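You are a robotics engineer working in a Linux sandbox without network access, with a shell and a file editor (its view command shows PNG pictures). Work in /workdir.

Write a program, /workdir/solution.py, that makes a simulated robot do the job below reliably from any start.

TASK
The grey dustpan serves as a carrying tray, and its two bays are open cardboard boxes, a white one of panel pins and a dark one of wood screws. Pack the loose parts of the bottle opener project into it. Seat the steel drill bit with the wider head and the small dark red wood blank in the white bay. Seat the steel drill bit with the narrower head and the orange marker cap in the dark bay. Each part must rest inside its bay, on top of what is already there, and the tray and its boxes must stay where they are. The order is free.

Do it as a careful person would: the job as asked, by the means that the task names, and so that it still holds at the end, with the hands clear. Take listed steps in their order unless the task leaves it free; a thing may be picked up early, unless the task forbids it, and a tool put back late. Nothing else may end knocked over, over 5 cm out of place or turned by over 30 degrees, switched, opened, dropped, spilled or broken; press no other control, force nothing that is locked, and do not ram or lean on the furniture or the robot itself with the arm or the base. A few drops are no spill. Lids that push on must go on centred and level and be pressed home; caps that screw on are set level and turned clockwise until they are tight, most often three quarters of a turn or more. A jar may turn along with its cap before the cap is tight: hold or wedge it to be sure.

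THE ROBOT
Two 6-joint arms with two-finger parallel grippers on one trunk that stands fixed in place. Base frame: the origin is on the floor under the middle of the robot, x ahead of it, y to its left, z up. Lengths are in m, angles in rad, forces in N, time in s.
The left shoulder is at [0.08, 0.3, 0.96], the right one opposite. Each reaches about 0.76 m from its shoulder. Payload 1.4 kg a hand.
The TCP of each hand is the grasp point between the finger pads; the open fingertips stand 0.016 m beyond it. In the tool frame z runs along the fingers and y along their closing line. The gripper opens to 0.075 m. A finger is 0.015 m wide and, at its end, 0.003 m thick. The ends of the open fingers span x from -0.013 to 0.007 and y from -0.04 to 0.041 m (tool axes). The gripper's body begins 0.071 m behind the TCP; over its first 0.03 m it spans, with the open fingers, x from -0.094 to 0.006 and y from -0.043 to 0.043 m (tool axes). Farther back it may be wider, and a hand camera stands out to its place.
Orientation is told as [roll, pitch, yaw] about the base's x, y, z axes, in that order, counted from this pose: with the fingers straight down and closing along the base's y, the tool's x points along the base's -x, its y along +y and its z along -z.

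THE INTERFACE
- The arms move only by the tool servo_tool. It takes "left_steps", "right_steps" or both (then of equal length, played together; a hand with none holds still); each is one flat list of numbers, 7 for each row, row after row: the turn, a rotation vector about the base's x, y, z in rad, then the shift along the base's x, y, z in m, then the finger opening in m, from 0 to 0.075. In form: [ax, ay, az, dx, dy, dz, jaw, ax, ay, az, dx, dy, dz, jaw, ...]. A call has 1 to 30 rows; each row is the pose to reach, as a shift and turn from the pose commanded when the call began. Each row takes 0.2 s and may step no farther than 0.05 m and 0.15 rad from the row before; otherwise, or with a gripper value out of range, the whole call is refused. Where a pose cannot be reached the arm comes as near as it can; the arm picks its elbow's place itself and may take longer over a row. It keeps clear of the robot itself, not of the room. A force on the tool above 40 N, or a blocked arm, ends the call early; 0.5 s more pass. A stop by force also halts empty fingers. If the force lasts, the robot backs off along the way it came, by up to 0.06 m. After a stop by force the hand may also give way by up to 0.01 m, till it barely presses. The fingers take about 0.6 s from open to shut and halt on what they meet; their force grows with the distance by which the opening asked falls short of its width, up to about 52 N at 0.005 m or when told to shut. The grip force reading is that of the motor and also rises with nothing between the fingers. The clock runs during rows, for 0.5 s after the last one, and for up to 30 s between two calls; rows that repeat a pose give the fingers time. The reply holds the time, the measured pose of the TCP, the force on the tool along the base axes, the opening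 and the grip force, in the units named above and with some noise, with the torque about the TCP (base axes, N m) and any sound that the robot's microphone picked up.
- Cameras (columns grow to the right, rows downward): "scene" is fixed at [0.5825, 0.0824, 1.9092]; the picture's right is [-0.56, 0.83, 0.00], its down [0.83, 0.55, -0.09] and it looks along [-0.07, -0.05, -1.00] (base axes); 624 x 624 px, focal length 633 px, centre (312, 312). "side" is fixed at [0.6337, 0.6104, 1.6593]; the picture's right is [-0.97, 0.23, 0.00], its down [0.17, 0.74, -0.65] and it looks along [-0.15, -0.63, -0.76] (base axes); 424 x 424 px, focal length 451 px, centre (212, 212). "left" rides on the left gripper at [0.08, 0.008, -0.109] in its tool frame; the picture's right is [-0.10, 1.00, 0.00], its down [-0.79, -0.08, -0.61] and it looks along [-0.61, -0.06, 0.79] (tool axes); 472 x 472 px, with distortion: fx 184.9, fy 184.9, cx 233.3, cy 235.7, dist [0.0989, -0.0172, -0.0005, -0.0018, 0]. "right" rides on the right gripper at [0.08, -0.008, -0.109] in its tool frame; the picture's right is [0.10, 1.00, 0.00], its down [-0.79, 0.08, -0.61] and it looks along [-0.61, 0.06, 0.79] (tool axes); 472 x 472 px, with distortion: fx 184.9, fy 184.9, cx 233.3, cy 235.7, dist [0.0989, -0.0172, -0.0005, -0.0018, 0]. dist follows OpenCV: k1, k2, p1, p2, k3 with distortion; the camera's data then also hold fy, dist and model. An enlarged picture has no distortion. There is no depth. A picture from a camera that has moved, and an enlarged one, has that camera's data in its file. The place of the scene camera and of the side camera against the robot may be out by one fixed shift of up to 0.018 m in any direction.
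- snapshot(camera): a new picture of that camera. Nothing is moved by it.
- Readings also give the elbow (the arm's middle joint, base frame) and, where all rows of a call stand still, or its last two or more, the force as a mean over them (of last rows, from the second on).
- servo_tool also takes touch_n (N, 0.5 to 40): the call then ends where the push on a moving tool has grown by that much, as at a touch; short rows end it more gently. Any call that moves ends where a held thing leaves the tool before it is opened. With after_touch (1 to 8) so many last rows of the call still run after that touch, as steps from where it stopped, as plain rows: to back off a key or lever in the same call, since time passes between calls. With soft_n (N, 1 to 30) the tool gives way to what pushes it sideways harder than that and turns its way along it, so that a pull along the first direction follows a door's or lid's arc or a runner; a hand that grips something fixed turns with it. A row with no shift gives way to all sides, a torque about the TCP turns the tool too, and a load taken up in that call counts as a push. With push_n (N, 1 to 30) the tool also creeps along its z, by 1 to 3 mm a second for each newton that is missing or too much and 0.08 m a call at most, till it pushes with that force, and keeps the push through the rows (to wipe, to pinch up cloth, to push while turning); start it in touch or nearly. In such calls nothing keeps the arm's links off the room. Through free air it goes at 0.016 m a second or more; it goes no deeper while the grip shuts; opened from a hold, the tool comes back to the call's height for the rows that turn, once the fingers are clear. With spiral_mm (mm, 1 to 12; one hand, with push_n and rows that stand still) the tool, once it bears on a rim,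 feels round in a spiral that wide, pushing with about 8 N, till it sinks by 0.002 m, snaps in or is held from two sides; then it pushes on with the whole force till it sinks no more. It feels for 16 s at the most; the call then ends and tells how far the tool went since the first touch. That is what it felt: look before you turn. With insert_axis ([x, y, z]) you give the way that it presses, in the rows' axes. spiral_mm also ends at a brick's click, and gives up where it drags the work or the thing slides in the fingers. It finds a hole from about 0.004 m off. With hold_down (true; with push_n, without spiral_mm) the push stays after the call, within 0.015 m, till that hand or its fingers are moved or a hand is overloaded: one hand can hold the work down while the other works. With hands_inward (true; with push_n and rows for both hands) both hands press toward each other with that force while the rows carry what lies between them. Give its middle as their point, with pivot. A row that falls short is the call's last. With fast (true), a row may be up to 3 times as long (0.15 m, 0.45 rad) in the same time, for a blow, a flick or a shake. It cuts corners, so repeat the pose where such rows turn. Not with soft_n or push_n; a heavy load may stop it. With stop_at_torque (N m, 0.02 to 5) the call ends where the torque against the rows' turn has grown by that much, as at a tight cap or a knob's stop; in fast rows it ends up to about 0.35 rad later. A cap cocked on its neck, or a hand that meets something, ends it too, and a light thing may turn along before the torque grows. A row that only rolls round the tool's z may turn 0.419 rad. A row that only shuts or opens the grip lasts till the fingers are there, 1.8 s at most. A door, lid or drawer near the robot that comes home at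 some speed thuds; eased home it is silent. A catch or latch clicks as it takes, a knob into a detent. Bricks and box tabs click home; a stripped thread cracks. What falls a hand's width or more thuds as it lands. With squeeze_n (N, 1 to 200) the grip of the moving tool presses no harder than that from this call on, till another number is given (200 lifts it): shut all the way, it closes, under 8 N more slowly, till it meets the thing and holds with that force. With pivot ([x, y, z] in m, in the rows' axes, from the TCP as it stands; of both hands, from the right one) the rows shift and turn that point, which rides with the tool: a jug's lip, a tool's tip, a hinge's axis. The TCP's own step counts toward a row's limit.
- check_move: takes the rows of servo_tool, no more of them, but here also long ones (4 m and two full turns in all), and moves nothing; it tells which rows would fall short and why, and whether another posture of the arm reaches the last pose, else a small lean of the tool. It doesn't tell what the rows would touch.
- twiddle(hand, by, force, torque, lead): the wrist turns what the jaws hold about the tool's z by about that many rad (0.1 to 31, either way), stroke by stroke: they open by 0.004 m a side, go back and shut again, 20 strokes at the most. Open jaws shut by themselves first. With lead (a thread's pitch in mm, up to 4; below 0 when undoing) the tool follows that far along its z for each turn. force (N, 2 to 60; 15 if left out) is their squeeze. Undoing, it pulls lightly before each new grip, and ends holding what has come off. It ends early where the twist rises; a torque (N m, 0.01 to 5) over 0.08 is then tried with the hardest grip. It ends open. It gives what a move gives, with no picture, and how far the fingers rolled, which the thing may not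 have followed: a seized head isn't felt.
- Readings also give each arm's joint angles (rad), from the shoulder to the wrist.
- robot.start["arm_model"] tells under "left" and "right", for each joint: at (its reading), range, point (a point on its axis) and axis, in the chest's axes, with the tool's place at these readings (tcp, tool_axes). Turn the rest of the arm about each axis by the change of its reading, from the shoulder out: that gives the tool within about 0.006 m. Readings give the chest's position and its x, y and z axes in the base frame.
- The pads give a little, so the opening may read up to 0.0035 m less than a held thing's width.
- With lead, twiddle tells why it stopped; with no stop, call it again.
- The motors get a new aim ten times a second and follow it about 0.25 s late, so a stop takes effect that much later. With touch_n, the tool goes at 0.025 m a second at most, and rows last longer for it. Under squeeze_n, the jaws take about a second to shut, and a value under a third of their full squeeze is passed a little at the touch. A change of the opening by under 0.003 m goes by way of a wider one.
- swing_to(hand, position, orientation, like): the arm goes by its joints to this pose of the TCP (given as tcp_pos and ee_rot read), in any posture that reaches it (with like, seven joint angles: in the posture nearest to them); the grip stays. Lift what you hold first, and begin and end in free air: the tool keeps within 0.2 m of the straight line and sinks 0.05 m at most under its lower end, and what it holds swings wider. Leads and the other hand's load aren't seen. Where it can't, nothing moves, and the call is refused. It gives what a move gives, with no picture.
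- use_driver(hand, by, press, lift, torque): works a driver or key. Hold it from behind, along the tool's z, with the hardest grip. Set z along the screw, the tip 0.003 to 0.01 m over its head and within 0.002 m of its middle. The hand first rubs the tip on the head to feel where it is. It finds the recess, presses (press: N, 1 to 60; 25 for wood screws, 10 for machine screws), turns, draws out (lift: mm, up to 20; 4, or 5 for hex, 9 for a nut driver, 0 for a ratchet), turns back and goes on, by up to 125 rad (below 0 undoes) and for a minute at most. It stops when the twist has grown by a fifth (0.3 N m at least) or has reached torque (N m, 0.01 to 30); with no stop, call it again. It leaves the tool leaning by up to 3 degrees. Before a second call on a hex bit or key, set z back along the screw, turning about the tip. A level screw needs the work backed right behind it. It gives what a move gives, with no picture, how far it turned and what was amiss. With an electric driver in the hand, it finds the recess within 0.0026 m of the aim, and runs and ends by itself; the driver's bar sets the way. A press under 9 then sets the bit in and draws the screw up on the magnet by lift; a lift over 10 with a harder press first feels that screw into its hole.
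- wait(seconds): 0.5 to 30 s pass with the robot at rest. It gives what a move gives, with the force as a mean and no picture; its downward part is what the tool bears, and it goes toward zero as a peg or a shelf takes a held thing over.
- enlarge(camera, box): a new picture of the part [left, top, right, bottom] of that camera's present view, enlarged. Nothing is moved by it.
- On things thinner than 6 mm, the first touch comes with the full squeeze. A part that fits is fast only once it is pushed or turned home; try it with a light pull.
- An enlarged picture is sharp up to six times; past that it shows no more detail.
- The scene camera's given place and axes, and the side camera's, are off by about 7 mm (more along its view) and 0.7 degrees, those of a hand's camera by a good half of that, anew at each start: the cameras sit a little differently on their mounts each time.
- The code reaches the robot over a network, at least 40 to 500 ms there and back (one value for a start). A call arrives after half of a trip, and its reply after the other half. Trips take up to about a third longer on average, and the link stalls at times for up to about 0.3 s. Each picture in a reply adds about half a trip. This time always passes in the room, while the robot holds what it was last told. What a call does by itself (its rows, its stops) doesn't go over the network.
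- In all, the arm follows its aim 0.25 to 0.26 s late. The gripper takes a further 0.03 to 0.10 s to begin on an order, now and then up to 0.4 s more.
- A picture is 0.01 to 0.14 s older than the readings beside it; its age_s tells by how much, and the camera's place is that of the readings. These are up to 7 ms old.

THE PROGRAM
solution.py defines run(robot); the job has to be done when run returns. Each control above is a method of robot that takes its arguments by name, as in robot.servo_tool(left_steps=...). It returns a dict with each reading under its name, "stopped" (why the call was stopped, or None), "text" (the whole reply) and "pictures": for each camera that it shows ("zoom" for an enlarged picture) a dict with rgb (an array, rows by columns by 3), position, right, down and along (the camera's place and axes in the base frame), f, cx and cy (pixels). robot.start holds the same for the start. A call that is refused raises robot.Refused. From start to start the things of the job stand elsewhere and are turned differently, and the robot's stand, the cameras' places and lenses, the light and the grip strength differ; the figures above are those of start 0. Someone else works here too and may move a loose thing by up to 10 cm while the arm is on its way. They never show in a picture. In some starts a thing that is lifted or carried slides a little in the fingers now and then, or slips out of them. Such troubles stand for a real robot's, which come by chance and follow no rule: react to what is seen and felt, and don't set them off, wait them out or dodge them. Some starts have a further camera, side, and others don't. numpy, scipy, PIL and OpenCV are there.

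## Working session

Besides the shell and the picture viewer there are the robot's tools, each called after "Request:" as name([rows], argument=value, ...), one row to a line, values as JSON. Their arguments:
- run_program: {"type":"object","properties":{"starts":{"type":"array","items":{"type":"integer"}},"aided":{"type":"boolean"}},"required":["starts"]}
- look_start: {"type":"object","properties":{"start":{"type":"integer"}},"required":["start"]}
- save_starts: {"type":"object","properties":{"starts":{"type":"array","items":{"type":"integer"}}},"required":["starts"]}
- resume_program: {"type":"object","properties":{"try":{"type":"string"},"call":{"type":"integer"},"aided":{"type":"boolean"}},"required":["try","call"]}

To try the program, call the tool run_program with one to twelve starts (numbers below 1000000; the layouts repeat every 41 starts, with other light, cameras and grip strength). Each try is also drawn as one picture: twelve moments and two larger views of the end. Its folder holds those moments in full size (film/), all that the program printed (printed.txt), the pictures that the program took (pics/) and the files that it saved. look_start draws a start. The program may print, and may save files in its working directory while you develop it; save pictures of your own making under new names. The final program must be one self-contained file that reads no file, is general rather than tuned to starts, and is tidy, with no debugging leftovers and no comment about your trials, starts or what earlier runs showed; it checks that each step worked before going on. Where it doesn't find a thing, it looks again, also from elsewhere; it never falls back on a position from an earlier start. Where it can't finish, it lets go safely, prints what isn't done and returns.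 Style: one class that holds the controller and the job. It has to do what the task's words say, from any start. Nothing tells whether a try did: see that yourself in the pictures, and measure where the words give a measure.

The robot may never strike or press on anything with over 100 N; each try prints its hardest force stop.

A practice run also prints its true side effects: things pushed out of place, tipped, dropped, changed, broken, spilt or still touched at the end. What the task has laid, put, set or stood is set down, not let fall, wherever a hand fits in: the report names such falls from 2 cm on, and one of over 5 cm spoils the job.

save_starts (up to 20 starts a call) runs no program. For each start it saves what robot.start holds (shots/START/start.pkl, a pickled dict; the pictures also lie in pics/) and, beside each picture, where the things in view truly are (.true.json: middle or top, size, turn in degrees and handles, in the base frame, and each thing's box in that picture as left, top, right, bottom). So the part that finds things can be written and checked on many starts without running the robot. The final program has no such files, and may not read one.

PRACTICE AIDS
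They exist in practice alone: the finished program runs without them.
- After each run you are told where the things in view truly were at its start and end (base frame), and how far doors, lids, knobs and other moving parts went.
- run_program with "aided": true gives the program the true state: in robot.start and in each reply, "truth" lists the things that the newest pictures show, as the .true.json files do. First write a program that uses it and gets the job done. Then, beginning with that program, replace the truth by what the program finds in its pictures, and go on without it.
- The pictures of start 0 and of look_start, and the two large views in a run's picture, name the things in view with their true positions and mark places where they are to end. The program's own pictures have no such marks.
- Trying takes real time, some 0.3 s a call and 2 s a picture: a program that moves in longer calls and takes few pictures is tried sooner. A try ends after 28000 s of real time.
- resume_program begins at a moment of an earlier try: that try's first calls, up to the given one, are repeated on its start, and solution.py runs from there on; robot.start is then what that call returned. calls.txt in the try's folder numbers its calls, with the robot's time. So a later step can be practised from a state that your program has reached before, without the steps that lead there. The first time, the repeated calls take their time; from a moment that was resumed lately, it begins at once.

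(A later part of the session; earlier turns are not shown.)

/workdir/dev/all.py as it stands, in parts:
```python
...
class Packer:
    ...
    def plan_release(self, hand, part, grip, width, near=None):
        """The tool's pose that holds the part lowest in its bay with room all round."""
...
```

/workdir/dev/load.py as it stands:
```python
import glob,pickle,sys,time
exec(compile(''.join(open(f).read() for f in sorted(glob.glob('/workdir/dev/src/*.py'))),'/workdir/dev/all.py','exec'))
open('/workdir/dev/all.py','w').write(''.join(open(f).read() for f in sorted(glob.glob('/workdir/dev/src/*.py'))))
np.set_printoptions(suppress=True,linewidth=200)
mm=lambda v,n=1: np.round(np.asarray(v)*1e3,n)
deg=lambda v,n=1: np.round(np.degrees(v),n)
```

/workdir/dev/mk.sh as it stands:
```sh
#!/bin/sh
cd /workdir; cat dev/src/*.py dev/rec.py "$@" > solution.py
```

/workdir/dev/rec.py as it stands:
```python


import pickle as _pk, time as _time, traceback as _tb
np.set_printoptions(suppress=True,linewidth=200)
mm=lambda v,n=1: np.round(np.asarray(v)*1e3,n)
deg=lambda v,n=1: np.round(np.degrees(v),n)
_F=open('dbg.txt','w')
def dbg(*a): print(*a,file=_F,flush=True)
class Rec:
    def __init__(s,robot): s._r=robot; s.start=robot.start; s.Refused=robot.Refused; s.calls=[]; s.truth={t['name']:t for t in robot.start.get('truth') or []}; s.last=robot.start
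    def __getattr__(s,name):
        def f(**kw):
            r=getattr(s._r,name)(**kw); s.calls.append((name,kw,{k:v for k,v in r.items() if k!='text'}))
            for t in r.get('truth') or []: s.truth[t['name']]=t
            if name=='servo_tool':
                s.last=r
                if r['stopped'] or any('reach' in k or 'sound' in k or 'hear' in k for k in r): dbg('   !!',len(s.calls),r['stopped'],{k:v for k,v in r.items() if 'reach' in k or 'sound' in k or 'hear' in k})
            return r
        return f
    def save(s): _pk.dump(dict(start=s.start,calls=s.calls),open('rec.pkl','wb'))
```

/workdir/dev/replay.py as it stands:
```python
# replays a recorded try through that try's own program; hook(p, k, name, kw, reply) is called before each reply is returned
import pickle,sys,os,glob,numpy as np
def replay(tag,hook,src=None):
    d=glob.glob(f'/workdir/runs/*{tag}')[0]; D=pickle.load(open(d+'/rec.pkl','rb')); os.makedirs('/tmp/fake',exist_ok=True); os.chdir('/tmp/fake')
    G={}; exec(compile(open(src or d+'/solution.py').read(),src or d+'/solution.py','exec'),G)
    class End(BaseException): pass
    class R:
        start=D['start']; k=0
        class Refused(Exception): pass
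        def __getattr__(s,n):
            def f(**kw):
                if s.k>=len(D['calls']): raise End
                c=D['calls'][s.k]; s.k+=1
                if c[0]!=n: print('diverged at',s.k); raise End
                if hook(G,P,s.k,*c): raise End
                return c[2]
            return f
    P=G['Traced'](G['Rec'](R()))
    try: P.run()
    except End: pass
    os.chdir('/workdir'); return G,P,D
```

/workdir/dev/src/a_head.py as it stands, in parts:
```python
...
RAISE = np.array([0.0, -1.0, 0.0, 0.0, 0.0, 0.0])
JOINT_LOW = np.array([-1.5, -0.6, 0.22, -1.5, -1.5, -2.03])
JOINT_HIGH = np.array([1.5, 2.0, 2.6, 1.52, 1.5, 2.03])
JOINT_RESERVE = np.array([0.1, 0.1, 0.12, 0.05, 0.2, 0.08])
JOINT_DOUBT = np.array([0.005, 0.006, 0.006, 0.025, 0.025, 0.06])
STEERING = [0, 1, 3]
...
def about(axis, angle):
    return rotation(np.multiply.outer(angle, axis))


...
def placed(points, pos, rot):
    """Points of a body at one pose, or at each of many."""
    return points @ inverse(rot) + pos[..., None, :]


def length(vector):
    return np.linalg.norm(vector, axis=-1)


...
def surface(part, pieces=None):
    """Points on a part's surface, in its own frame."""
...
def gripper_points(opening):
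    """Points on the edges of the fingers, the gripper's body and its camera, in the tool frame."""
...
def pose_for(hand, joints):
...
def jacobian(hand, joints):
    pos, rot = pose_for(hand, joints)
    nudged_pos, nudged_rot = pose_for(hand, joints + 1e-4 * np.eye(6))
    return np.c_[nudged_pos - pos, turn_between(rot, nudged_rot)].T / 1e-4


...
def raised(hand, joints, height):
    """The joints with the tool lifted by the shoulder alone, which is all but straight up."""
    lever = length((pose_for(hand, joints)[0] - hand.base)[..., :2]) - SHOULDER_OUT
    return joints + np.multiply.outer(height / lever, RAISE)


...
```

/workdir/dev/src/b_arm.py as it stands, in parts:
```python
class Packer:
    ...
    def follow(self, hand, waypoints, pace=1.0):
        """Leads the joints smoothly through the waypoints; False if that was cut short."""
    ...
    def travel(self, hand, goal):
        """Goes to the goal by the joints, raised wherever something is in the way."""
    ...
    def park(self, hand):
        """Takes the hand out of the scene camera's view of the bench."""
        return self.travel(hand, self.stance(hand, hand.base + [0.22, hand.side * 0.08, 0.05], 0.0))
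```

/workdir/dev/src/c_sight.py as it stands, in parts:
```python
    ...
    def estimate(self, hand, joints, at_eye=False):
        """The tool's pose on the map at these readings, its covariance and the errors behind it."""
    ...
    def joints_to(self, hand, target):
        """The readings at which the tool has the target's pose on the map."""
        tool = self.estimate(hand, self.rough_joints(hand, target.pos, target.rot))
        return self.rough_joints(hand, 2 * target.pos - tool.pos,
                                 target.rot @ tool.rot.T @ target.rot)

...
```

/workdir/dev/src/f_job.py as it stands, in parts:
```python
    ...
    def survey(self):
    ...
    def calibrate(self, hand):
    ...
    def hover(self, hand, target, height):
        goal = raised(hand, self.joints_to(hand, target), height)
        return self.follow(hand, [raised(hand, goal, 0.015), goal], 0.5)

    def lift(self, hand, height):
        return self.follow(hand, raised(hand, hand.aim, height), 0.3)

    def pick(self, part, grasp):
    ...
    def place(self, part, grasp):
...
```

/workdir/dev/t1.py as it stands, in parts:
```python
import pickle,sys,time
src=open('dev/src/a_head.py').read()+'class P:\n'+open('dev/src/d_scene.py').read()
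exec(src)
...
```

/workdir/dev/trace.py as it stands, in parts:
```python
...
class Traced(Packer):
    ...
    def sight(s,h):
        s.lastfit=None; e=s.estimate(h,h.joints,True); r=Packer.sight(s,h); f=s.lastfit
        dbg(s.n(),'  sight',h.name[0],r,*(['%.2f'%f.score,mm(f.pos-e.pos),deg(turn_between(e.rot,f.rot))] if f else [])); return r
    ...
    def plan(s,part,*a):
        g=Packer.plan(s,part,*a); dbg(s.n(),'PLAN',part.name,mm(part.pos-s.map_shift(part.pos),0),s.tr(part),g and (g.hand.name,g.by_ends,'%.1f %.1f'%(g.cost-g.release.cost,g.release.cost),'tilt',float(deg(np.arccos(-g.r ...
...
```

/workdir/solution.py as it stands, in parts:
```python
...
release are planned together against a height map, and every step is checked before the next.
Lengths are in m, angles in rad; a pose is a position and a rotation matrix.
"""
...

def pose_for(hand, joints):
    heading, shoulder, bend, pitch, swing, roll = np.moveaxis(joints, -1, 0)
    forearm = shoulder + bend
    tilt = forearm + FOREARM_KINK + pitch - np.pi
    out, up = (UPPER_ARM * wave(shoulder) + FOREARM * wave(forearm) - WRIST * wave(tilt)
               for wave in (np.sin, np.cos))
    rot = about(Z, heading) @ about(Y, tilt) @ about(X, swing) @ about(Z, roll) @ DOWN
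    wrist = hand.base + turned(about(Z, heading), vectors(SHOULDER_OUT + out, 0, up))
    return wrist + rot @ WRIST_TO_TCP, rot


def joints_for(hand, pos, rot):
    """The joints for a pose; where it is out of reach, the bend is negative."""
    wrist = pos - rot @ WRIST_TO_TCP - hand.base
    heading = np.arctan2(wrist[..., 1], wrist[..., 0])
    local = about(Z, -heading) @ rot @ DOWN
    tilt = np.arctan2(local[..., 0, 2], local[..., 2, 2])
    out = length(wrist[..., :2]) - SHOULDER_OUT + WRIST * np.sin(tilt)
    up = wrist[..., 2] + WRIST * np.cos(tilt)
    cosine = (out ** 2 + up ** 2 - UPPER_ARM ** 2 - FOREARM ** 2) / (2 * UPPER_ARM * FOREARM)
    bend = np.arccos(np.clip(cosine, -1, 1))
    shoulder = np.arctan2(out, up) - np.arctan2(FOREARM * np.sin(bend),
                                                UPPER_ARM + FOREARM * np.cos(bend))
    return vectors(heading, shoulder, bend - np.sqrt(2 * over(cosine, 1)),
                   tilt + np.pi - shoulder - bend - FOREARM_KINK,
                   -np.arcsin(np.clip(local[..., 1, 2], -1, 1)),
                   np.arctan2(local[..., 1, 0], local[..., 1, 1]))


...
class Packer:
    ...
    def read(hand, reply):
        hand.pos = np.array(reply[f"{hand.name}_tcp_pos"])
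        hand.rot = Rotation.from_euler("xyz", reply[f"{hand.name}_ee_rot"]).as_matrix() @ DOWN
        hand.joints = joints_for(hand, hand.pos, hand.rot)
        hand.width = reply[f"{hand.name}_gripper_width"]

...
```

Request:
run_program(starts=[8], aided=true)

```text
start 8: the program ran to its end; ended at 625 s after 478 calls; force stops 3, the hardest at 40 N; side effects: marker/cap is still touched; picture: runs/011_start8/film.png
truly, at the start (base frame, m): 35 mm Forstner bit middle [0.488, 0.258, 0.912], turned -90.0 degrees; box of panel pins middle [0.52, 0.1, 0.93], turned -90.0 degrees; red hardwood blank middle [0.662, 0.23, 0.91], turned 90.0 degrees; 20 mm Forstner bit middle [0.533, -0.131, 0.908], turned -90.0 degrees; box of wood screws middle [0.52, -0.013, 0.93], turned -90.0 degrees; orange marker cap middle [0.421, -0.156, 0.906], turned 0.0 degrees; black marker cap middle [0.482, -0.324, 0.907], turned -167.0 degrees; black marker middle [0.496, -0.382, 0.906], turned -167.0 degrees; wax tin middle [0.532, 0.5, 0.916], turned -90.0 degrees; wax tin lid middle [0.532, 0.5, 0.931], turned -90.0 degrees; top tool unit drawer middle [0.609, -0.26, 0.779], slid to 0.0 (shut 0.0, open 0.475); dustpan middle [0.482, 0.049, 0.932], turned 0.0 degrees; second tool unit drawer middle [0.609, -0.26, 0.635], slid to 0.0 (shut 0.0, open 0.475); right finish cupboard door middle [0.411, 0.221, 0.511], turned to 0.0 degrees (shut 0.0, open 108.0)
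truly, at the end (base frame, m): 35 mm Forstner bit middle [0.477, 0.277, 0.912], turned -73.0 degrees; box of panel pins middle [0.521, 0.202, 0.93], turned -95.0 degrees; red hardwood blank middle [0.675, 0.283, 0.91], turned 81.0 degrees; 20 mm Forstner bit middle [0.533, -0.131, 0.908], turned -90.0 degrees; box of wood screws middle [0.47, 0.086, 0.929], turned -89.0 degrees; orange marker cap middle [0.489, 0.104, 0.989], turned 4.0 degrees; dustpan middle [0.476, 0.143, 0.932], turned -6.0 degrees; wax tin lid middle [0.532, 0.5, 0.931], turned -90.0 degrees; wax tin middle [0.532, 0.5, 0.916], turned -90.0 degrees; tin pot middle [0.832, 0.1, 0.95], turned -90.0 degrees; battery charger middle [0.742, -0.17, 0.92], turned -90.0 degrees; steel parts dish middle [0.802, 0.39, 0.921], turned -90.0 degrees; cotton rag middle [0.545, 0.708, 0.901], its own corners [[0.432, 0.797, 0.901], [0.454, 0.601, 0.901], [0.651, 0.622, 0.901], [0.629, 0.818, 0.901]], 100% lying open; black marker cap middle [0.482, -0.324, 0.907], turned -167.0 degrees; top tool unit drawer middle [0.609, -0.26, 0.779], slid to 0.0 (shut 0.0, open 0.475)
truly, parts that move: top tool unit drawer slides from 0 (shut) to 475 (open) mm: 0 at the start, 0 to 0 on the way, 0 at the end; second tool unit drawer slides from 0 (shut) to 475 (open) mm: 0 at the start, 0 to 0 on the way, 0 at the end; right finish cupboard door turns from 0 (shut) to 108 (open) degrees: 0 at the start, 0 to 0 on the way, 0 at the end
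```

```bash
cd /workdir && cut -c1-170 runs/011_start8/dbg.txt | head -24; sed -n 1,3p runs/011_start8/calls.txt | cut -c1-200
```

```text
dark spin -11.9 bay [-14.1  -5.7  25. ] [46.8 29.2] err [-4.6  6.4  3.4]
wood  0.954 [0 1 0] centre [  0.  18. 920.] extreme [  5.   44.4 921.2] cap lead 4.0 box [0.523, -0.001, 0.93] -88.0 err [-4.  6.  7.]
wood  0.954 [1 0 0] centre [ 20.  -4. 950.] extreme [ 30.   -6.3 947.4] fing lead 9.0 box [0.521, -0.005, 0.93] -88.0 err [0. 3. 7.]
wood  0.942 [1 0 0] centre [ 20.  -6. 947.] extreme [ 30.   -8.3 944.5] fing lead 4.0 box [0.526, -0.004, 0.93] -87.0 err [-0.  3.  7.]
wood  0.93 [1 0 0] centre [ 20.  -8. 943.] extreme [ 30.  -10.4 940.5] fing lead 5.0 box [0.526, -0.004, 0.93] -87.0 err [-1.  3.  7.]
wood  0.93 [-1  0  0] centre [ -8.   4. 930.] extreme [-27.7   9.1 955.4] fing lead 12.0 box [0.526, -0.004, 0.93] -87.0 err [-5.  5.  7.]
wood  floor [ 0  0 -1] centre [ -2.  -5. 944.] extreme [ -1.5  21.  937.3] cap lead 7.0 box [0.525, -0.004, 0.93] -88.0 err [-5.  5.  6.]
   !! 285 stopped in row 18 (right hand): the force on the tool passed its limit at 40 N (the readings are from after the stop); the commanded pose is now the measured on
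wood  top [ 0  0 -1] centre [ -5.  21. 965.] extreme [ -1.1  -4.4 957.1] cap lead 33.0 box [0.52, 0.019, 0.93] -88.0 err [-0.  3.  5.]
wood  top [ 0  0 -1] centre [  2. -76. 950.] extreme [  2.8 -50.2 942.6] cap lead 9.0 box [0.52, 0.017, 0.93] -89.0 err [-4.  3.  3.]
   !! 311 stopped in row 15 (right hand): the force on the tool passed its limit at 40 N (the readings are from after the stop); the commanded pose is now the measured on
wood  top [ 0  0 -1] centre [ 31. -65. 964.] extreme [ 33.8 -90.4 955.7] cap lead 19.0 box [0.522, 0.055, 0.93] -87.0 err [-2.  6.  5.]
wood  top [ 0  0 -1] centre [-32. -64. 963.] extreme [-31.1 -38.  956.2] cap lead 5.0 box [0.522, 0.055, 0.93] -87.0 err [-3.  4.  3.]
white spin -32.2 bay [  0.4 -59.1  25. ] [50.1 32.2] err [-4.3  3.7  3.9]
panel 0.942 [0 1 0] centre [-23. -74. 965.] extreme [-29.1 -67.4 955.9] fing lead 7.0 box [0.543, 0.196, 0.93] -91.0 err [-5.  6.  3.]
panel 0.942 [ 0 -1  0] centre [ -39. -131.  954.] extreme [ -42.  -157.7  952.8] cap lead 37.0 box [0.543, 0.196, 0.93] -91.0 err [ 4. 28. 15.]
panel 0.942 [1 0 0] centre [ -4. -88. 927.] extreme [  6.4 -89.5 928.2] fing lead 15.0 box [0.543, 0.196, 0.93] -91.0 err [-1.  3.  5.]
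panel 0.942 [-1  0  0] centre [ -42. -100.  942.] extreme [-66.5 -94.8 955.7] fing lead 4.0 box [0.543, 0.196, 0.93] -91.0 err [-3.  6.  6.]
panel 0.93 [0 1 0] centre [-19. -91. 923.] extreme [-16.1 -64.3 923.1] cap lead 27.0 box [0.543, 0.197, 0.93] -91.0 err [-2. 10.  7.]
panel 0.93 [ 0 -1  0] centre [ -29. -115.  924.] extreme [ -61.  -163.7  954.2] fing lead 22.0 box [0.543, 0.197, 0.93] -91.0 err [-1.  1.  5.]
panel 0.93 [1 0 0] centre [-20. -99. 921.] extreme [  -9.5 -100.3  921.7] fing lead 17.0 box [0.543, 0.199, 0.93] -90.0 err [-1.  6.  4.]
panel 0.93 [-1  0  0] centre [-29. -94. 920.] extreme [-73.3 -90.3 950.5] fing lead 23.0 box [0.522, 0.2, 0.93] -95.0 err [-5.  9.  5.]
panel floor [ 0  0 -1] centre [-29. -93. 919.] extreme [-35.1 -68.9 908.8] cap lead 59.0 box [0.522, 0.2, 0.93] -95.0 err [1. 4. 2.]
   !! 421 stopped in row 7 (right hand): the force on the tool passed its limit at 40 N (the readings are from after the stop); the commanded pose is now the measured one
1 3.0 s servo_tool
2 6.2 s servo_tool
3 6.4 s snapshot
```

```bash
cd /workdir && cat > dev/t8.py <<'E'
import pickle,sys,glob,numpy as np
np.set_printoptions(suppress=True,linewidth=200)
D=pickle.load(open(glob.glob(f'/workdir/runs/*{sys.argv[1]}/rec.pkl')[0],'rb')); h=sys.argv[2]; a,b=map(int,sys.argv[3:5]); names=sys.argv[5:]
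I=lambda v:' '.join('%4d'%round(x*1e3) for x in v)
for k,(n,kw,r) in enumerate(D['calls'],1):
    if a<=k<=b and n=='servo_tool' and h+'_steps' in kw:
        T=r.get('truth') or []; s=np.reshape(kw[h+'_steps'],(-1,7))
        print(k,'n%-2d'%len(s),'cmd',I(s[-1,3:6]),'| read',I(r[h+'_tcp_pos']),'| F',I(np.array(r[h+'_force'])/1e3),*['|'+I(t['centre']) for q in names for t in T if q in t['name']])
E
python dev/t8.py 011_start8 right 44 95 'orange' 'wood screws'
```

```text
44 n16 cmd   78  135 -105 | read  551  -10  968 | F   -3   -6   22 | 558  -23  963 | 534    0  930
46 n9  cmd    8    5   74 | read  546  -10  974 | F    6   -2    8 | 553  -22  963 | 532    0  930
49 n11 cmd   -2   39   -3 | read  517   28  934 | F   -6   -6   -2 | 523   17  920 | 523   -1  930
51 n6  cmd    2  -39    3 | read  516    7  938 | F    7    6    2 | 520   -1  925 | 520   -4  930
52 n5  cmd    5   -5   21 | read  525   -2  950 | F   -4   -2   -3 | 529   -9  937 | 520   -5  930
53 n3  cmd   -3    4   10 | read  524    0  958 | F    7    4    0 | 529   -9  944 | 520   -5  930
54 n1  cmd    0    3    3 | read  523    0  960 | F    8    4    0 | 528  -10  946 | 520   -5  930
55 n1  cmd   -2    1    2 | read  521    2  961 | F    3    1   -1 | 527   -8  946 | 520   -5  930
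56 n1  cmd    0    0    2 | read  528    6  980 | F   -5   -4   -3 | 534   -4  966 | 520   -5  930
57 n1  cmd    1    0    5 | read  520    1  966 | F    8    4    0 | 526   -8  955 | 520   -5  930
58 n1  cmd   -1    0    1 | read  518    1  969 | F    6    3    0 | 524  -10  954 | 520   -5  930
59 n2  cmd    0    0   -5 | read  515   -2  969 | F   -3   -3   -3 | 520  -11  955 | 520   -5  930
60 n2  cmd    1    1   -6 | read  517    0  968 | F   -6   -4   -4 | 522  -10  955 | 520   -5  930
61 n2  cmd   -1    0   -6 | read  528    6  969 | F  -10   -6   -4 | 532   -5  949 | 520   -5  930
62 n1  cmd    1    0    5 | read  523    4  960 | F    8    4    0 | 528   -7  947 | 520   -5  930
63 n1  cmd    0   -1    2 | read  521    3  958 | F   -2   -1   -3 | 527   -7  945 | 520   -5  930
64 n1  cmd    0   -1    2 | read  526    4  967 | F    7    4    0 | 531   -5  953 | 520   -5  930
65 n1  cmd    1    0    4 | read  521    2  966 | F    7    3    1 | 526   -8  951 | 520   -5  930
66 n10 cmd   17  -30    7 | read  541  -24  986 | F   -7   -3   -4 | 546  -30  972 | 520   -5  930
68 n5  cmd  -17   30   -7 | read  515   -2  963 | F    8    3    1 | 520  -12  948 | 520   -5  930
69 n11 cmd   40   -1    1 | read  540   -2  965 | F    5    4    3 | 541   -9  950 | 521   -5  930
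71 n6  cmd  -40    1   -1 | read  519    0  965 | F   10    5    1 | 524  -11  950 | 521   -5  930
72 n1  cmd   -1    1   -3 | read  520    0  973 | F   -8   -4   -3 | 526  -10  960 | 521   -5  930
73 n2  cmd   -1    1   -8 | read  519    3  965 | F    0   -1   -1 | 525   -7  951 | 521   -5  930
74 n1  cmd    1   -1    1 | read  522    4  969 | F   -7   -5   -4 | 528   -6  956 | 521   -5  930
75 n1  cmd    1   -1    2 | read  523    3  970 | F   -7   -4   -4 | 528   -5  956 | 521   -5  930
76 n1  cmd    0    0    2 | read  523    3  970 | F   -4   -3   -2 | 528   -5  956 | 521   -5  930
77 n1  cmd    0    0    3 | read  522    2  972 | F    6    4    1 | 527   -6  957 | 521   -5  930
78 n1  cmd    0    1    2 | read  520    2  967 | F    6    3    0 | 525   -7  953 | 521   -5  930
79 n1  cmd    0    0    1 | read  524    3  979 | F  -10   -5   -5 | 529   -5  965 | 521   -5  930
80 n1  cmd   -1    1    3 | read  520    1  972 | F   -4   -2   -3 | 525   -7  958 | 521   -5  930
81 n1  cmd    0    0    1 | read  527    5  988 | F  -10   -6   -4 | 533   -3  975 | 521   -5  930
82 n1  cmd    0    1    5 | read  522    3  980 | F   -6   -3   -3 | 528   -6  966 | 521   -5  930
83 n1  cmd    0   -1    2 | read  520    2  981 | F    6    3    1 | 525   -7  966 | 521   -5  930
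84 n1  cmd    0   -1    2 | read  523    2  986 | F    8    4    1 | 527   -6  973 | 521   -5  930
85 n1  cmd   -1    1    3 | read  523    4  990 | F    3    2    0 | 529   -5  975 | 521   -5  930
86 n6  cmd  -10   13   11 | read  511   16  993 | F    5    1    0 | 517    6  978 | 521   -5  930
88 n3  cmd   10  -13  -11 | read  520    6  992 | F    0    1    0 | 525   -2  977 | 521   -5  930
89 n1  cmd    1   -3    3 | read  521    4  990 | F    4    3    1 | 525   -3  975 | 521   -5  930
90 n1  cmd    1   -1    2 | read  520    0  987 | F    0    1   -3 | 524   -7  973 | 521   -5  930
91 n3  cmd    0    1  -10 | read  520    2  988 | F   -9   -5   -4 | 526   -6  975 | 521   -5  930
92 n1  cmd    0    0    2 | read  518    0  980 | F    8    4    0 | 523   -8  968 | 521   -5  930
93 n3  cmd    0    1  -11 | read  521    1  979 | F   -8   -5   -4 | 525   -6  965 | 521   -5  930
94 n1  cmd    0    0    2 | read  522    2  981 | F    3    1    0 | 527   -6  967 | 521   -5  930
95 n1  cmd    0    1    2 | read  518    0  971 | F    6    4    1 | 522   -8  957 | 521   -5  930
```

```bash
cd /workdir && cat > dev/t9.py <<'E'
from replay import *
import replay as RP
a,b=map(int,sys.argv[2:4]); cls=sys.argv[4] if len(sys.argv)>4 else 'Traced'
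d=glob.glob(f'/workdir/runs/*{sys.argv[1]}')[0]; open('/tmp/src.py','w').write(open(d+'/solution.py').read()+f'\nTraced={cls}\n')
last={}
def hook(G,p,k,n,kw,r):
    if k>b: return True
    if k>=a and n in('servo_tool','wait'):
        for h in p.hands:
            if h.name+'_steps' in kw or n=='wait' and last.get('h') is h:
                last['h']=h; pos,rot=G['pose_for'](h,h.aim); N=0
                if n!='wait':
                    s=np.reshape(kw[h.name+'_steps'],(-1,7)); N=len(s); pos=pos+s[-1,3:6]; rot=G['rotation'](s[-1,:3])@rot
                aim=G['joints_for'](h,pos,rot); H=G['Record'](name=h.name,base=h.base); p.read(H,r)
                I=lambda v:' '.join('%4d'%round(x*1e3) for x in v)
                print(k,h.name[0],'n%-2d'%N,'aim',I(aim),'| err',I(H.joints-aim),'|',I(H.pos-pos),'t %.1f'%r['time'])
replay(sys.argv[1],hook,'/tmp/src.py')
E
cd dev; python t9.py 011_start8 15 66 Probe
```

```text
16 r n12 aim  168  461  917 1263   27 -1198 | err   -5   -5    0   -3   -2    6 |    1   -2    2 t 21.1
17 r n3  aim  168  461  917 1263   27 -1198 | err   -3   -1   -5    0   -1    5 |    1   -1    2 t 22.8
19 r n3  aim  168  461  917 1263   27 -1198 | err   -3   -1   -5    1   -1    5 |    1   -1    2 t 24.8
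22 r n15 aim  273  623  630 1387    0    0 | err   -3   -6    4   -3    0   -8 |    0   -1    2 t 30.4
24 r n15 aim  379  461  917 1263  -27 1198 | err   -6    7    5   -2    4   -5 |    0   -2   -5 t 34.9
26 r n22 aim -349 -211 1643 1208    0    0 | err    2    9  -10    8   -6   11 |    0   -1    1 t 40.7
27 r n3  aim -349 -211 1643 1208    0    0 | err    1    8  -11    7   -1    8 |    1   -1    1 t 42.7
28 r n14 aim  242  220 1413 1058  102 -1757 | err   -3   -9    8    3   -7    6 |   -2   -3    0 t 46.2
30 r n2  aim  246  264 1410 1059  102 -1761 | err   -1   -8    8   -2   -5    5 |   -1   -2    0 t 48.1
31 r n2  aim  249  286 1410 1063  102 -1761 | err   -3  -13    5   -2   -4    3 |    0   -2    3 t 49.1
32 r n1  aim  251  285 1410 1067  102 -1761 | err   -5  -12    5   -6   -4    3 |    1   -2    3 t 50.0
33 r n1  aim  252  285 1410 1071  102 -1761 | err   -6   -9    5   -5   -2    4 |    1   -3    2 t 50.9
35 r n3  aim  253  318 1410 1069  102 -1761 | err   -4  -10    4    0   -2    0 |    0   -2    3 t 53.0
36 r n3  aim  251  352 1410 1062  102 -1761 | err   -2  -12    6   -1   -3    0 |    0   -2    3 t 54.3
37 r n2  aim  250  376 1410 1056  102 -1761 | err   -3  -16    8   -4   -2    2 |    0   -2    4 t 55.4
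38 r n1  aim  250  384 1410 1055  102 -1761 | err   -1  -20    8   -3   -1    0 |    0   -1    5 t 56.2
39 r n1  aim  248  389 1410 1055  102 -1761 | err   -3  -26    8   -3   -1    1 |    0   -1    7 t 57.1
40 r n1  aim  249  394 1410 1054  102 -1761 | err   -3  -26    3    4    0    1 |    0   -1    9 t 58.0
41 r n3  aim  249  394 1410 1054  102 -1761 | err   -2  -27    4   12    3    1 |   -2   -1    9 t 59.5
43 r n7  aim  249  259 1410 1054  102 -1761 | err    0   15   -3    3   -1    0 |    0    0   -5 t 62.4
44 r n16 aim  503 1195  220 1520    3 -1989 | err  -30 -161  -81  -99  -36   -4 |   51    2  113 t 66.7
46 r n9  aim  502 1050  220 1520   10 -1981 | err  -24  -55  -32 -110  -48  -13 |   39   -4   44 t 69.9
48 r n0  aim  502 1050  220 1520   10 -1981 | err  -23  -50  -41 -104  -47  -11 |   38   -3   44 t 71.7
49 r n11 aim  565 1065  220 1430   10 -1981 | err  -12  -10   -1  -26  -13   -6 |   11   -4    7 t 74.6
50 r n0  aim  565 1065  220 1430   10 -1981 | err  -12   -9   -4  -24  -13   -6 |   11   -4    7 t 75.8
51 r n6  aim  502 1050  220 1520   10 -1981 | err   11  -20   23  -73    8   -4 |    8   13    8 t 77.8
52 r n5  aim  490 1009  220 1517   10 -1981 | err    0    8    4  -66   10   -1 |   12    9   -1 t 79.5
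53 r n3  aim  499  990  220 1520   10 -1981 | err   -3    9   10  -75    7    1 |   14    7   -2 t 80.8
54 r n1  aim  504  986  220 1515   10 -1981 | err   -5   12    3  -63    2    1 |   14    5   -3 t 81.9
55 r n1  aim  507  982  220 1520   10 -1981 | err   -4   19   -4  -62    3    0 |   14    6   -4 t 82.9
56 r n1  aim  507  978  220 1520   10 -1981 | err   -3   10  -42  -73    2   -1 |   20   10   13 t 83.7
57 r n1  aim  506  969  220 1517   10 -1981 | err   -4    7   21  -68    1    0 |   12    5   -5 t 84.6
58 r n1  aim  507  967  220 1519   10 -1981 | err   -3    5   20  -63    0    0 |   11    4   -4 t 85.5
59 r n2  aim  507  977  220 1520   10 -1981 | err   -4  -19   43  -60    1    0 |    8    2    1 t 86.6
60 r n2  aim  507  989  220 1515   10 -1981 | err   -4  -23   31  -58    0    1 |    9    2    7 t 87.7
61 r n2  aim  507 1000  220 1520   10 -1981 | err   -4    9  -42  -73    0   -1 |   21    9   13 t 88.7
62 r n1  aim  507  991  220 1517   10 -1981 | err   -2   15  -10  -64   -2    1 |   15    7   -1 t 89.6
63 r n1  aim  506  986  220 1520   10 -1981 | err    0   13    7  -70   -2   -1 |   14    7   -4 t 90.5
64 r n1  aim  505  982  220 1520   10 -1981 | err   -1   18  -22  -73    0    0 |   18    9    2 t 91.5
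65 r n1  aim  505  976  220 1517   10 -1981 | err   -2   14   -3  -58   -1    0 |   13    6   -3 t 92.4
66 r n10 aim  441  962  220 1520   10 -1981 | err    2   -4   -8  -77    7    2 |   16   10   11 t 95.0
```

```bash
cd /workdir && python - <<'E'
import pickle
D=pickle.load(open('/workdir/runs/011_start8/rec.pkl','rb'))
print(D['start']['arm_model']['right'])
for k in (43,44,46,49,51,55,56,57,58,59,60,61,62):
    r=D['calls'][k-1][2]; print(k,r['right_joint angles'],r['right_elbow'],[ (a,b) for a,b in r.items() if a not in D['calls'][42][2]])
print(list(D['calls'][42][2]))
E
```

```text
{'at': [-0.00471, 0.13945, 0.0, 2.06472, 0.93044, 1.56382, -0.00698], 'range': [[-2.58309, 3.01942], [-1.53589, 2.05949], [0.0, 0.0], [0.03491, 3.05433], [-1.53589, 1.53589], [0.03491, 3.10669], [-2.05949, 2.05949]], 'point': [[0.06, -0.3, -0.0409], [0.08, -0.3001, 0.0], [0.08, -0.3001, 0.0], [0.1167, -0.3002, 0.2614], [0.3497, -0.3013, 0.1648], [0.3897, -0.3015, 0.0911], [0.3505, -0.3011, 0.0555]], 'axis': [[0.0, 0.0, 1.0], [0.0047, 1.0, 0.0], [0.0, 0.0, 0.0], [0.0047, 1.0, 0.0], [0.0047, 1.0, 0.0], [-1.0, 0.0047, -0.007], [0.007, 0.0069, -1.0]], 'slides': [False, False, False, False, False, False, False], 'tcp': [0.3074, -0.3003, -0.0758], 'tool_axes': [[-1.0, -0.0024, -0.0071], [-0.0024, 1.0, 0.0069], [0.007, 0.0069, -1.0]]}
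43 [0.25, 0.274, 0.0, 1.646, 1.058, 1.47, 1.759] [0.1489, -0.277, 1.214] []
44 [0.473, 1.028, 0.0, 0.387, 1.415, 1.602, 1.993] [0.2789, -0.1879, 1.0959] []
46 [0.478, 1.0, 0.0, 0.419, 1.415, 1.609, 1.993] [0.275, -0.189, 1.103] []
49 [0.553, 1.059, 0.0, 0.45, 1.408, 1.574, 1.986] [0.273, -0.169, 1.0889] []
51 [0.513, 1.035, 0.0, 0.471, 1.454, 1.553, 1.986] [0.275, -0.1791, 1.095] []
55 [0.503, 0.998, 0.0, 0.459, 1.457, 1.559, 1.981] [0.2721, -0.1829, 1.103] []
56 [0.503, 0.986, 0.0, 0.422, 1.445, 1.559, 1.981] [0.2701, -0.184, 1.1059] []
57 [0.503, 0.983, 0.0, 0.466, 1.457, 1.56, 1.981] [0.2701, -0.184, 1.1059] []
58 [0.503, 0.974, 0.0, 0.475, 1.461, 1.56, 1.981] [0.269, -0.185, 1.1092] []
59 [0.503, 0.958, 0.0, 0.501, 1.461, 1.56, 1.981] [0.2668, -0.1858, 1.112] []
60 [0.503, 0.965, 0.0, 0.49, 1.457, 1.56, 1.981] [0.2679, -0.1859, 1.11] []
61 [0.504, 1.004, 0.0, 0.426, 1.442, 1.56, 1.981] [0.273, -0.183, 1.1021] []
62 [0.504, 1.005, 0.0, 0.45, 1.454, 1.562, 1.981] [0.273, -0.183, 1.1021] []
['stopped', 'time', 'left_tcp_pos', 'left_ee_rot', 'left_force', 'left_ft_torque', 'left_gripper_width', 'left_grip_force', 'left_joint angles', 'left_elbow', 'right_tcp_pos', 'right_ee_rot', 'right_force', 'right_ft_torque', 'right_gripper_width', 'right_grip_force', 'right_joint angles', 'right_elbow', "right joints allow a turn about the tool's z of", 'chest position', 'chest axes', 'truth', 'pictures']
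```

```bash
cd /workdir && cat > dev/p2.py <<'E'
class Probe(Packer):
    def run(s):
        h=s.hands[1]; s.park(h)
        I=lambda v:' '.join('%3d'%round(x*1e3) for x in v)
        for roll,pitch in((-1.6,1.0),(-1.6,1.42),(-1.6,1.47),(-1.98,1.40),(-1.6,1.51)):
          for bend in(.6,.42,.34,.28,.23):
            j=np.array([-.1,.8,bend,pitch,0,roll])
            for _ in range(3): j=raised(h,j,1.05-pose_for(h,j)[0][2])
            s.follow(h,[raised(h,j,.02),j]); out=[]
            for d in(0,.005,-.005,-.005,.005,.005,-.005):
                if d: s.follow(h,h.aim+[0,.003,0,d,0,0],.2)
                out.append((h.pos-pose_for(h,h.aim)[0])[[0,2]])
            out=np.array(out); dbg(roll,pitch,bend,'x',I(out[:,0]),'| z',I(out[:,1]),'| j',I((h.joints-h.aim)[1:4]))
def run(robot):
    R=Rec(robot)
    try: Probe(R).run()
    finally: R.save()
E
dev/mk.sh dev/p2.py
```

```text
(no output)
```

Request:
run_program(starts=[8], aided=true)

```text
start 8: the program ran to its end; ended at 175 s after 176 calls; force stops 0; side effects: none; picture: runs/012_start8/film.png
truly, at the start (base frame, m): 35 mm Forstner bit middle [0.488, 0.258, 0.912], turned -90.0 degrees; box of panel pins middle [0.52, 0.1, 0.93], turned -90.0 degrees; red hardwood blank middle [0.662, 0.23, 0.91], turned 90.0 degrees; 20 mm Forstner bit middle [0.533, -0.131, 0.908], turned -90.0 degrees; box of wood screws middle [0.52, -0.013, 0.93], turned -90.0 degrees; orange marker cap middle [0.421, -0.156, 0.906], turned 0.0 degrees; black marker cap middle [0.482, -0.324, 0.907], turned -167.0 degrees; black marker middle [0.496, -0.382, 0.906], turned -167.0 degrees; wax tin middle [0.532, 0.5, 0.916], turned -90.0 degrees; wax tin lid middle [0.532, 0.5, 0.931], turned -90.0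 degrees; top tool unit drawer middle [0.609, -0.26, 0.779], slid to 0.0 (shut 0.0, open 0.475); dustpan middle [0.482, 0.049, 0.932], turned 0.0 degrees; second tool unit drawer middle [0.609, -0.26, 0.635], slid to 0.0 (shut 0.0, open 0.475); right finish cupboard door middle [0.411, 0.221, 0.511], turned to 0.0 degrees (shut 0.0, open 108.0)
truly, at the end (base frame, m): 35 mm Forstner bit middle [0.488, 0.258, 0.912], turned -90.0 degrees; box of panel pins middle [0.52, 0.1, 0.93], turned -90.0 degrees; red hardwood blank middle [0.662, 0.23, 0.91], turned 90.0 degrees; 20 mm Forstner bit middle [0.533, -0.131, 0.908], turned -90.0 degrees; box of wood screws middle [0.52, -0.013, 0.93], turned -90.0 degrees; orange marker cap middle [0.421, -0.156, 0.906], turned 0.0 degrees; black marker cap middle [0.482, -0.324, 0.907], turned -167.0 degrees; black marker middle [0.496, -0.382, 0.906], turned -167.0 degrees; battery charger middle [0.742, -0.17, 0.92], turned -90.0 degrees; top tool unit drawer middle [0.609, -0.26, 0.779], slid to 0.0 (shut 0.0, open 0.475); wax tin middle [0.532, 0.5, 0.916], turned -90.0 degrees; wax tin lid middle [0.532, 0.5, 0.931], turned -90.0 degrees; dustpan middle [0.482, 0.049, 0.932], turned 0.0 degrees; battery charger cord middle [0.906, -0.333, 0.928]; right finish cupboard door middle [0.411, 0.221, 0.511], turned to 0.0 degrees (shut 0.0, open 108.0); second tool unit drawer middle [0.609, -0.26, 0.635], slid to 0.0 (shut 0.0, open 0.475)
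truly, parts that move: top tool unit drawer slides from 0 (shut) to 475 (open) mm: 0 at the start, 0 to 0 on the way, 0 at the end; second tool unit drawer slides from 0 (shut) to 475 (open) mm: 0 at the start, 0 to 0 on the way, 0 at the end; right finish cupboard door turns from 0 (shut) to 108 (open) degrees: 0 at the start, 0 to 0 on the way, 0 at the end
```

```bash
cd /workdir && cut -c1-150 runs/012_start8/dbg.txt; cat dev/t6.py
```

```text
-1.6 1.0 0.6 x  -1   0   0  -1   0  -1  -2 | z   4   5   4   3  -1   2   2 | j  -8   4   4
-1.6 1.0 0.42 x  -1   0  -1  -2   0   0  -1 | z   6   2   4   4   2   4   5 | j  -7  -3   3
-1.6 1.0 0.34 x  -1  -2  -1  -1  -1  -1  -1 | z   4  -5   6   6   1   1   4 | j  -1 -11  10
-1.6 1.0 0.28 x  -1  -1  -1  -1  -1   0  -1 | z   6   6   6   5   1   5   6 | j   3 -27  18
-1.6 1.0 0.23 x  -1  -1   0   0   0   1   0 | z   8   2   6   7  -7   3   5 | j   3 -21  12
-1.6 1.42 0.6 x   1   0  -1  -2  -1   0   0 | z   1   2   3   2   1   2   2 | j   1 -11   9
-1.6 1.42 0.42 x   1   0   1   0   0   0  -2 | z   5   2  -3  -2   0   1   1 | j   5 -17  18
-1.6 1.42 0.34 x  -1  -1   0   0   0   0  -1 | z   5   2   5   4   0   1   4 | j   5 -23  16
-1.6 1.42 0.28 x  -1  -1  -2  -3  -2  -1   0 | z   3  -2   1   1   4   1   0 | j   7 -15  11
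-1.6 1.42 0.23 x   0   2   1   6   2   1   0 | z   3   0   6   7  -5  -7   1 | j  10 -24  14
-1.6 1.47 0.6 x   3   0  -1  -2  -1   0  -1 | z   5   0   0   1   3   3   3 | j   1 -15  14
-1.6 1.47 0.42 x   3   3   3   2   0   3   4 | z   5   3   5   6   1   3   5 | j  14 -43  10
-1.6 1.47 0.34 x   6   8   8   6   3   4   6 | z   9   6   8   5  -1   1   7 | j  14 -45   0
-1.6 1.47 0.28 x   5   7   9  11   5  10  10 | z   4   7   8   9  -4   8   9 | j  17 -49 -18
-1.6 1.47 0.23 x  20  19  25  24  12  17  22 | z  12  13  16  17  -5  15  15 | j  39 -97 -44
-1.98 1.4 0.6 x   0  -1  -2  -3  -2  -1  -2 | z   8   1   1   2   2   5   3 | j  -6  -3   8
-1.98 1.4 0.42 x   0   1  -1  -2   0   0  -1 | z   6  -3   2   2  -1   4   4 | j   4 -26  22
-1.98 1.4 0.34 x  -1   0   0   0   0   0   0 | z   4   4   4   1  -9  -2   5 | j  17 -52  30
-1.98 1.4 0.28 x   0   1   0   0   0   0   4 | z   7   1   6   6   2   0   8 | j  36 -92  36
-1.98 1.4 0.23 x   1   1   1  -1   0  -1   0 | z   0  -5  -1  -7   4   1   3 | j  18 -46  28
-1.6 1.51 0.6 x   6   3   2   1   2   4   2 | z   6   0   2   3   4   4   4 | j  -2 -10  -3
-1.6 1.51 0.42 x   6   6   9   9   7   7   7 | z   7   3   5   6   1   0   4 | j   2 -10 -24
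-1.6 1.51 0.34 x  12   9   8   8   9  10  11 | z   9  -3   0   5   7   8   9 | j   3 -24 -35
-1.6 1.51 0.28 x  12  13  13  17  12  11  11 | z  11   7  10  11  -2  -3   3 | j   2  -2 -46
-1.6 1.51 0.23 x  12  12  16  19  16  12  13 | z  10   7  11  13   3   4   9 | j   0 -12 -52
exec(open('dev/load.py').read())
sys.path.insert(0,'dev'); from lay import truth
def desc(p,h,part,g):
    r=g.release; bay=p.bays[part.bay]; gp,gr=grip_of(part,g); pos=r.pos+r.rot@gp; rot=r.rot@gr
    pts=placed(surface(part),pos,rot); m=(bay.half-np.abs(((pts-bay.pos)@bay.rot)[:,:2])).min(0)
    room=clearance(placed(gripper_points(g.width+LET_GO),r.pos,r.rot),p.obstacles(part)).min()
    rest=placed(part.balance*X[None],*resting_pose(part,0,0,0,FILL))[0,2]
    return f"{part.name[:4]} {h.name[0]} e{g.by_ends} gc {g.cost-r.cost:.1f} tilt {deg(np.arccos(-g.rot[2,2]),0)} grip {mm(gp,0)[::2]} | rc {r.cost:.1f} xyz {mm(r.place[:3],0)} ang {deg(r.place[3:],0)} tilt {deg(np.arccos(-r.rot[2,2]),0)} marg {mm(m)} room {mm(room)} drop {mm(pos[2]+part.balance*rot[2,0]-rest,0)}".replace('. ',' ').replace('.]',']'),pos,rot
if __name__=='__main__':
  for s in map(int,sys.argv[1:]):
    T=truth(s); p=Packer(Record(start=pickle.load(open(f'shots/{s}/start.pkl','rb')))); w=np.array(T['box of panel pins']['centre'])*[1,1,0]
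    p.tray=Record(pos=w+[.025,-.051,BENCH],rot=np.eye(3))
    p.bays=dict(white=Record(pos=w+[0,0,RIM],rot=about(Z,np.pi/2),half=np.array([.0497,.032])),dark=Record(pos=w+[0,-.113,RIM],rot=about(Z,np.pi/2),half=np.array([.0462,.029])))
    p.clutter=[block(Record(pos=w+[.012,.4,BENCH],rot=np.eye(3)),[-.045,-.045,0],[.045,.045,.042])]
    for part,n,y in zip(p.parts,['35 mm Forstner bit','red hardwood blank','20 mm Forstner bit','orange marker cap'],(149,T['red hardwood blank']['yaw'],166,90)):
        part.pos,part.rot=resting_pose(part,*T[n]['centre'][:2],np.radians(y))
    print('start',s,w[:2])
    for part in p.parts:
        t=time.time(); g=p.plan(part); c=g.cost-g.release.cost; g.release=p.plan_release(g.hand,part,grip_of(part,g),g.width,g.release); g.cost=c+g.release.cost
        d,pos,rot=desc(p,g.hand,part,g); print('  ',d,'%.0fs'%(time.time()-t))
        part.pos,part.rot=resting_pose(part,*pos[:2],np.arctan2(rot[1,0],rot[0,0]),FILL)
```

```bash
cd /workdir && python - <<'E'
import sys; sys.path.insert(0,'dev'); from ed import *
rep('a_head.py','[-1.5, -0.6, 0.22, -1.5, -1.5, -2.03]','[-1.5, -0.6, 0.24, -1.5, -1.5, -2.03]')
rep('a_head.py','[1.5, 2.0, 2.6, 1.52, 1.5, 2.03]','[1.5, 2.0, 2.6, 1.49, 1.5, 2.03]')
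rep('a_head.py','[0.1, 0.1, 0.12, 0.05, 0.2, 0.08]','[0.1, 0.1, 0.15, 0.07, 0.2, 0.08]')
E
cat > dev/p1.py <<'E'
class Probe(Packer):
    def run(s):
        s.survey(); h=s.hands[1]; s.calibrate(h); s.park(h)
        part=s.parts[3]; g=s.plan(part); s.pick(part,g)
        skin=np.vstack([placed(surface(part),*part.grip),gripper_points(h.width)]); ns=len(surface(part))
        T=s.robot.truth
        def state(name):
            e=s.estimate(h,h.joints); c=np.array(T['orange marker cap']['centre']); b=np.array(T[name]['centre'])*[1,1,0]
            R=about(Z,np.radians(T[name]['yaw']+90))
            return (c-b)@R,(placed(skin,c-e.rot@part.grip[0],e.rot)-b)@R,e.pos+e.rot@part.grip[0]-c,b
        def nudge(d):
            a=h.aim.copy(); a[STEERING]+=np.linalg.solve(jacobian(h,h.joints)[:3,STEERING],d); s.follow(h,a,0.15)
        def goto(name,c):
            for _ in range(6):
                m=np.array(c)-state(name)[0]
                if np.abs(m).max()<.0025: break
                nudge(np.clip(m*[1,1,.7],-.03,.03))
        def push(u,name,tag):
            u=np.array(u,float); b0=state(name)[3]; best=-9; still=0
            for _ in range(25):
                nudge(.002*u); c,P,err,b=state(name)
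                still=0 if c@u>best+.0005 else still+1; best=max(best,c@u)
                if still>=(7 if u[2] else 4) or length(b-b0)>.0015: break
            m=np.flatnonzero(P[:,2]<.956+(u[2]<0))
            if len(m):
                i=m[np.argmax(P[m]@u)]
                dbg(name[7:12],tag,u.astype(int),'centre',mm(c,0),'extreme',mm(P[i]),'cap' if i<ns else 'fing','lead',mm((pose_for(h,h.aim)[0]-h.pos)@u,0),'moved',mm(b-b0,0)[:2],T[name]['yaw'],'err',mm(err,0))
            else: dbg('over',tag,u,mm(c,0))
        for key,name in(('dark','box of wood screws'),('white','box of panel pins')):
            bay=s.bays[key]; part.bay=key
            rel=s.plan_release(h,part,part.grip,g.width); rel=s.plan_release(h,part,part.grip,g.width,rel)
            s.travel(h,raised(h,s.joints_to(h,rel),.05)); s.sight(h); s.hover(h,rel,.04); s.sight(h)
            dbg(key,deg(rel.place[3:]),mm(h.aim,0),'bay',mm(bay.pos-np.array(T[name]['centre'])),mm(bay.half),'err',mm(state(name)[2]))
            goto(name,[0,0,.975])
            for z in(.953,.938):
                for d in([0,1,0],[0,-1,0],[1,0,0],[-1,0,0]):
                    goto(name,[0,0,z]); push(d,name,z)
            goto(name,[0,0,.93]); push([0,0,-1],name,'floor')
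            s.lift(h,.07)
            for x,y in((0,.05),(0,-.05),(.031,0),(-.031,0)):
                goto(name,[x,y,.985]); goto(name,[x,y,.975]); push([0,0,-1],name,'top'); s.lift(h,.035)
            s.lift(h,.03)
def run(robot):
    R=Rec(robot)
    try: Probe(R).run()
    finally: R.save()
E
dev/mk.sh dev/p1.py
```

```text
(no output)
```

Request:
run_program(starts=[14], aided=true)

```text
start 14: the program ran to its end; ended at 566 s after 568 calls; force stops 0; side effects: marker/cap is still touched; picture: runs/013_start14/film.png
truly, at the start (base frame, m): 35 mm Forstner bit middle [0.538, 0.108, 0.912], turned -90.0 degrees; box of panel pins middle [0.57, -0.05, 0.93], turned -90.0 degrees; red hardwood blank middle [0.543, 0.251, 0.91], turned -148.0 degrees; 20 mm Forstner bit middle [0.583, -0.281, 0.908], turned -90.0 degrees; box of wood screws middle [0.57, -0.163, 0.93], turned -90.0 degrees; orange marker cap middle [0.471, -0.306, 0.906], turned 0.0 degrees; black marker cap middle [0.532, -0.474, 0.907], turned -167.0 degrees; wax tin middle [0.582, 0.35, 0.916], turned -90.0 degrees; wax tin lid middle [0.582, 0.35, 0.931], turned -90.0 degrees; dustpan middle [0.532, -0.101, 0.932], turned 0.0 degrees; black marker middle [0.546, -0.532, 0.906], turned -167.0 degrees; top tool unit drawer middle [0.659, -0.41, 0.779], slid to 0.0 (shut 0.0, open 0.475); cotton rag middle [0.595, 0.558, 0.901], its own corners [[0.482, 0.647, 0.901], [0.504, 0.451, 0.901], [0.701, 0.472, 0.901], [0.679, 0.668, 0.901]], 100% lying open; left finish cupboard door middle [0.461, 0.409, 0.511], turned to 0.0 degrees (shut 0.0, open 108.0); second tool unit drawer middle [0.659, -0.41, 0.635], slid to 0.0 (shut 0.0, open 0.475)
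truly, at the end (base frame, m): 35 mm Forstner bit middle [0.538, 0.108, 0.912], turned -90.0 degrees; box of panel pins middle [0.569, -0.05, 0.93], turned -88.0 degrees; red hardwood blank middle [0.543, 0.251, 0.91], turned -148.0 degrees; 20 mm Forstner bit middle [0.583, -0.281, 0.908], turned -90.0 degrees; box of wood screws middle [0.57, -0.164, 0.93], turned -90.0 degrees; orange marker cap middle [0.536, -0.051, 0.991], turned 9.0 degrees; dustpan middle [0.532, -0.101, 0.932], turned 0.0 degrees; wax tin lid middle [0.582, 0.35, 0.931], turned -90.0 degrees; wax tin middle [0.582, 0.35, 0.916], turned -90.0 degrees; tin pot middle [0.882, -0.05, 0.95], turned -90.0 degrees; cotton rag middle [0.595, 0.558, 0.901], its own corners [[0.482, 0.647, 0.901], [0.504, 0.451, 0.901], [0.701, 0.472, 0.901], [0.679, 0.668, 0.901]], 100% lying open; battery charger middle [0.792, -0.32, 0.92], turned -90.0 degrees; black marker cap middle [0.532, -0.474, 0.907], turned -167.0 degrees; steel parts dish middle [0.852, 0.24, 0.921], turned -90.0 degrees; top tool unit drawer middle [0.659, -0.41, 0.779], slid to 0.0 (shut 0.0, open 0.475)
truly, parts that move: top tool unit drawer slides from 0 (shut) to 475 (open) mm: 0 at the start, 0 to 0 on the way, 0 at the end; left finish cupboard door turns from 0 (shut) to 108 (open) degrees: 0 at the start, 0 to 0 on the way, 0 at the end; second tool unit drawer slides from 0 (shut) to 475 (open) mm: 0 at the start, 0 to 0 on the way, 0 at the end
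```

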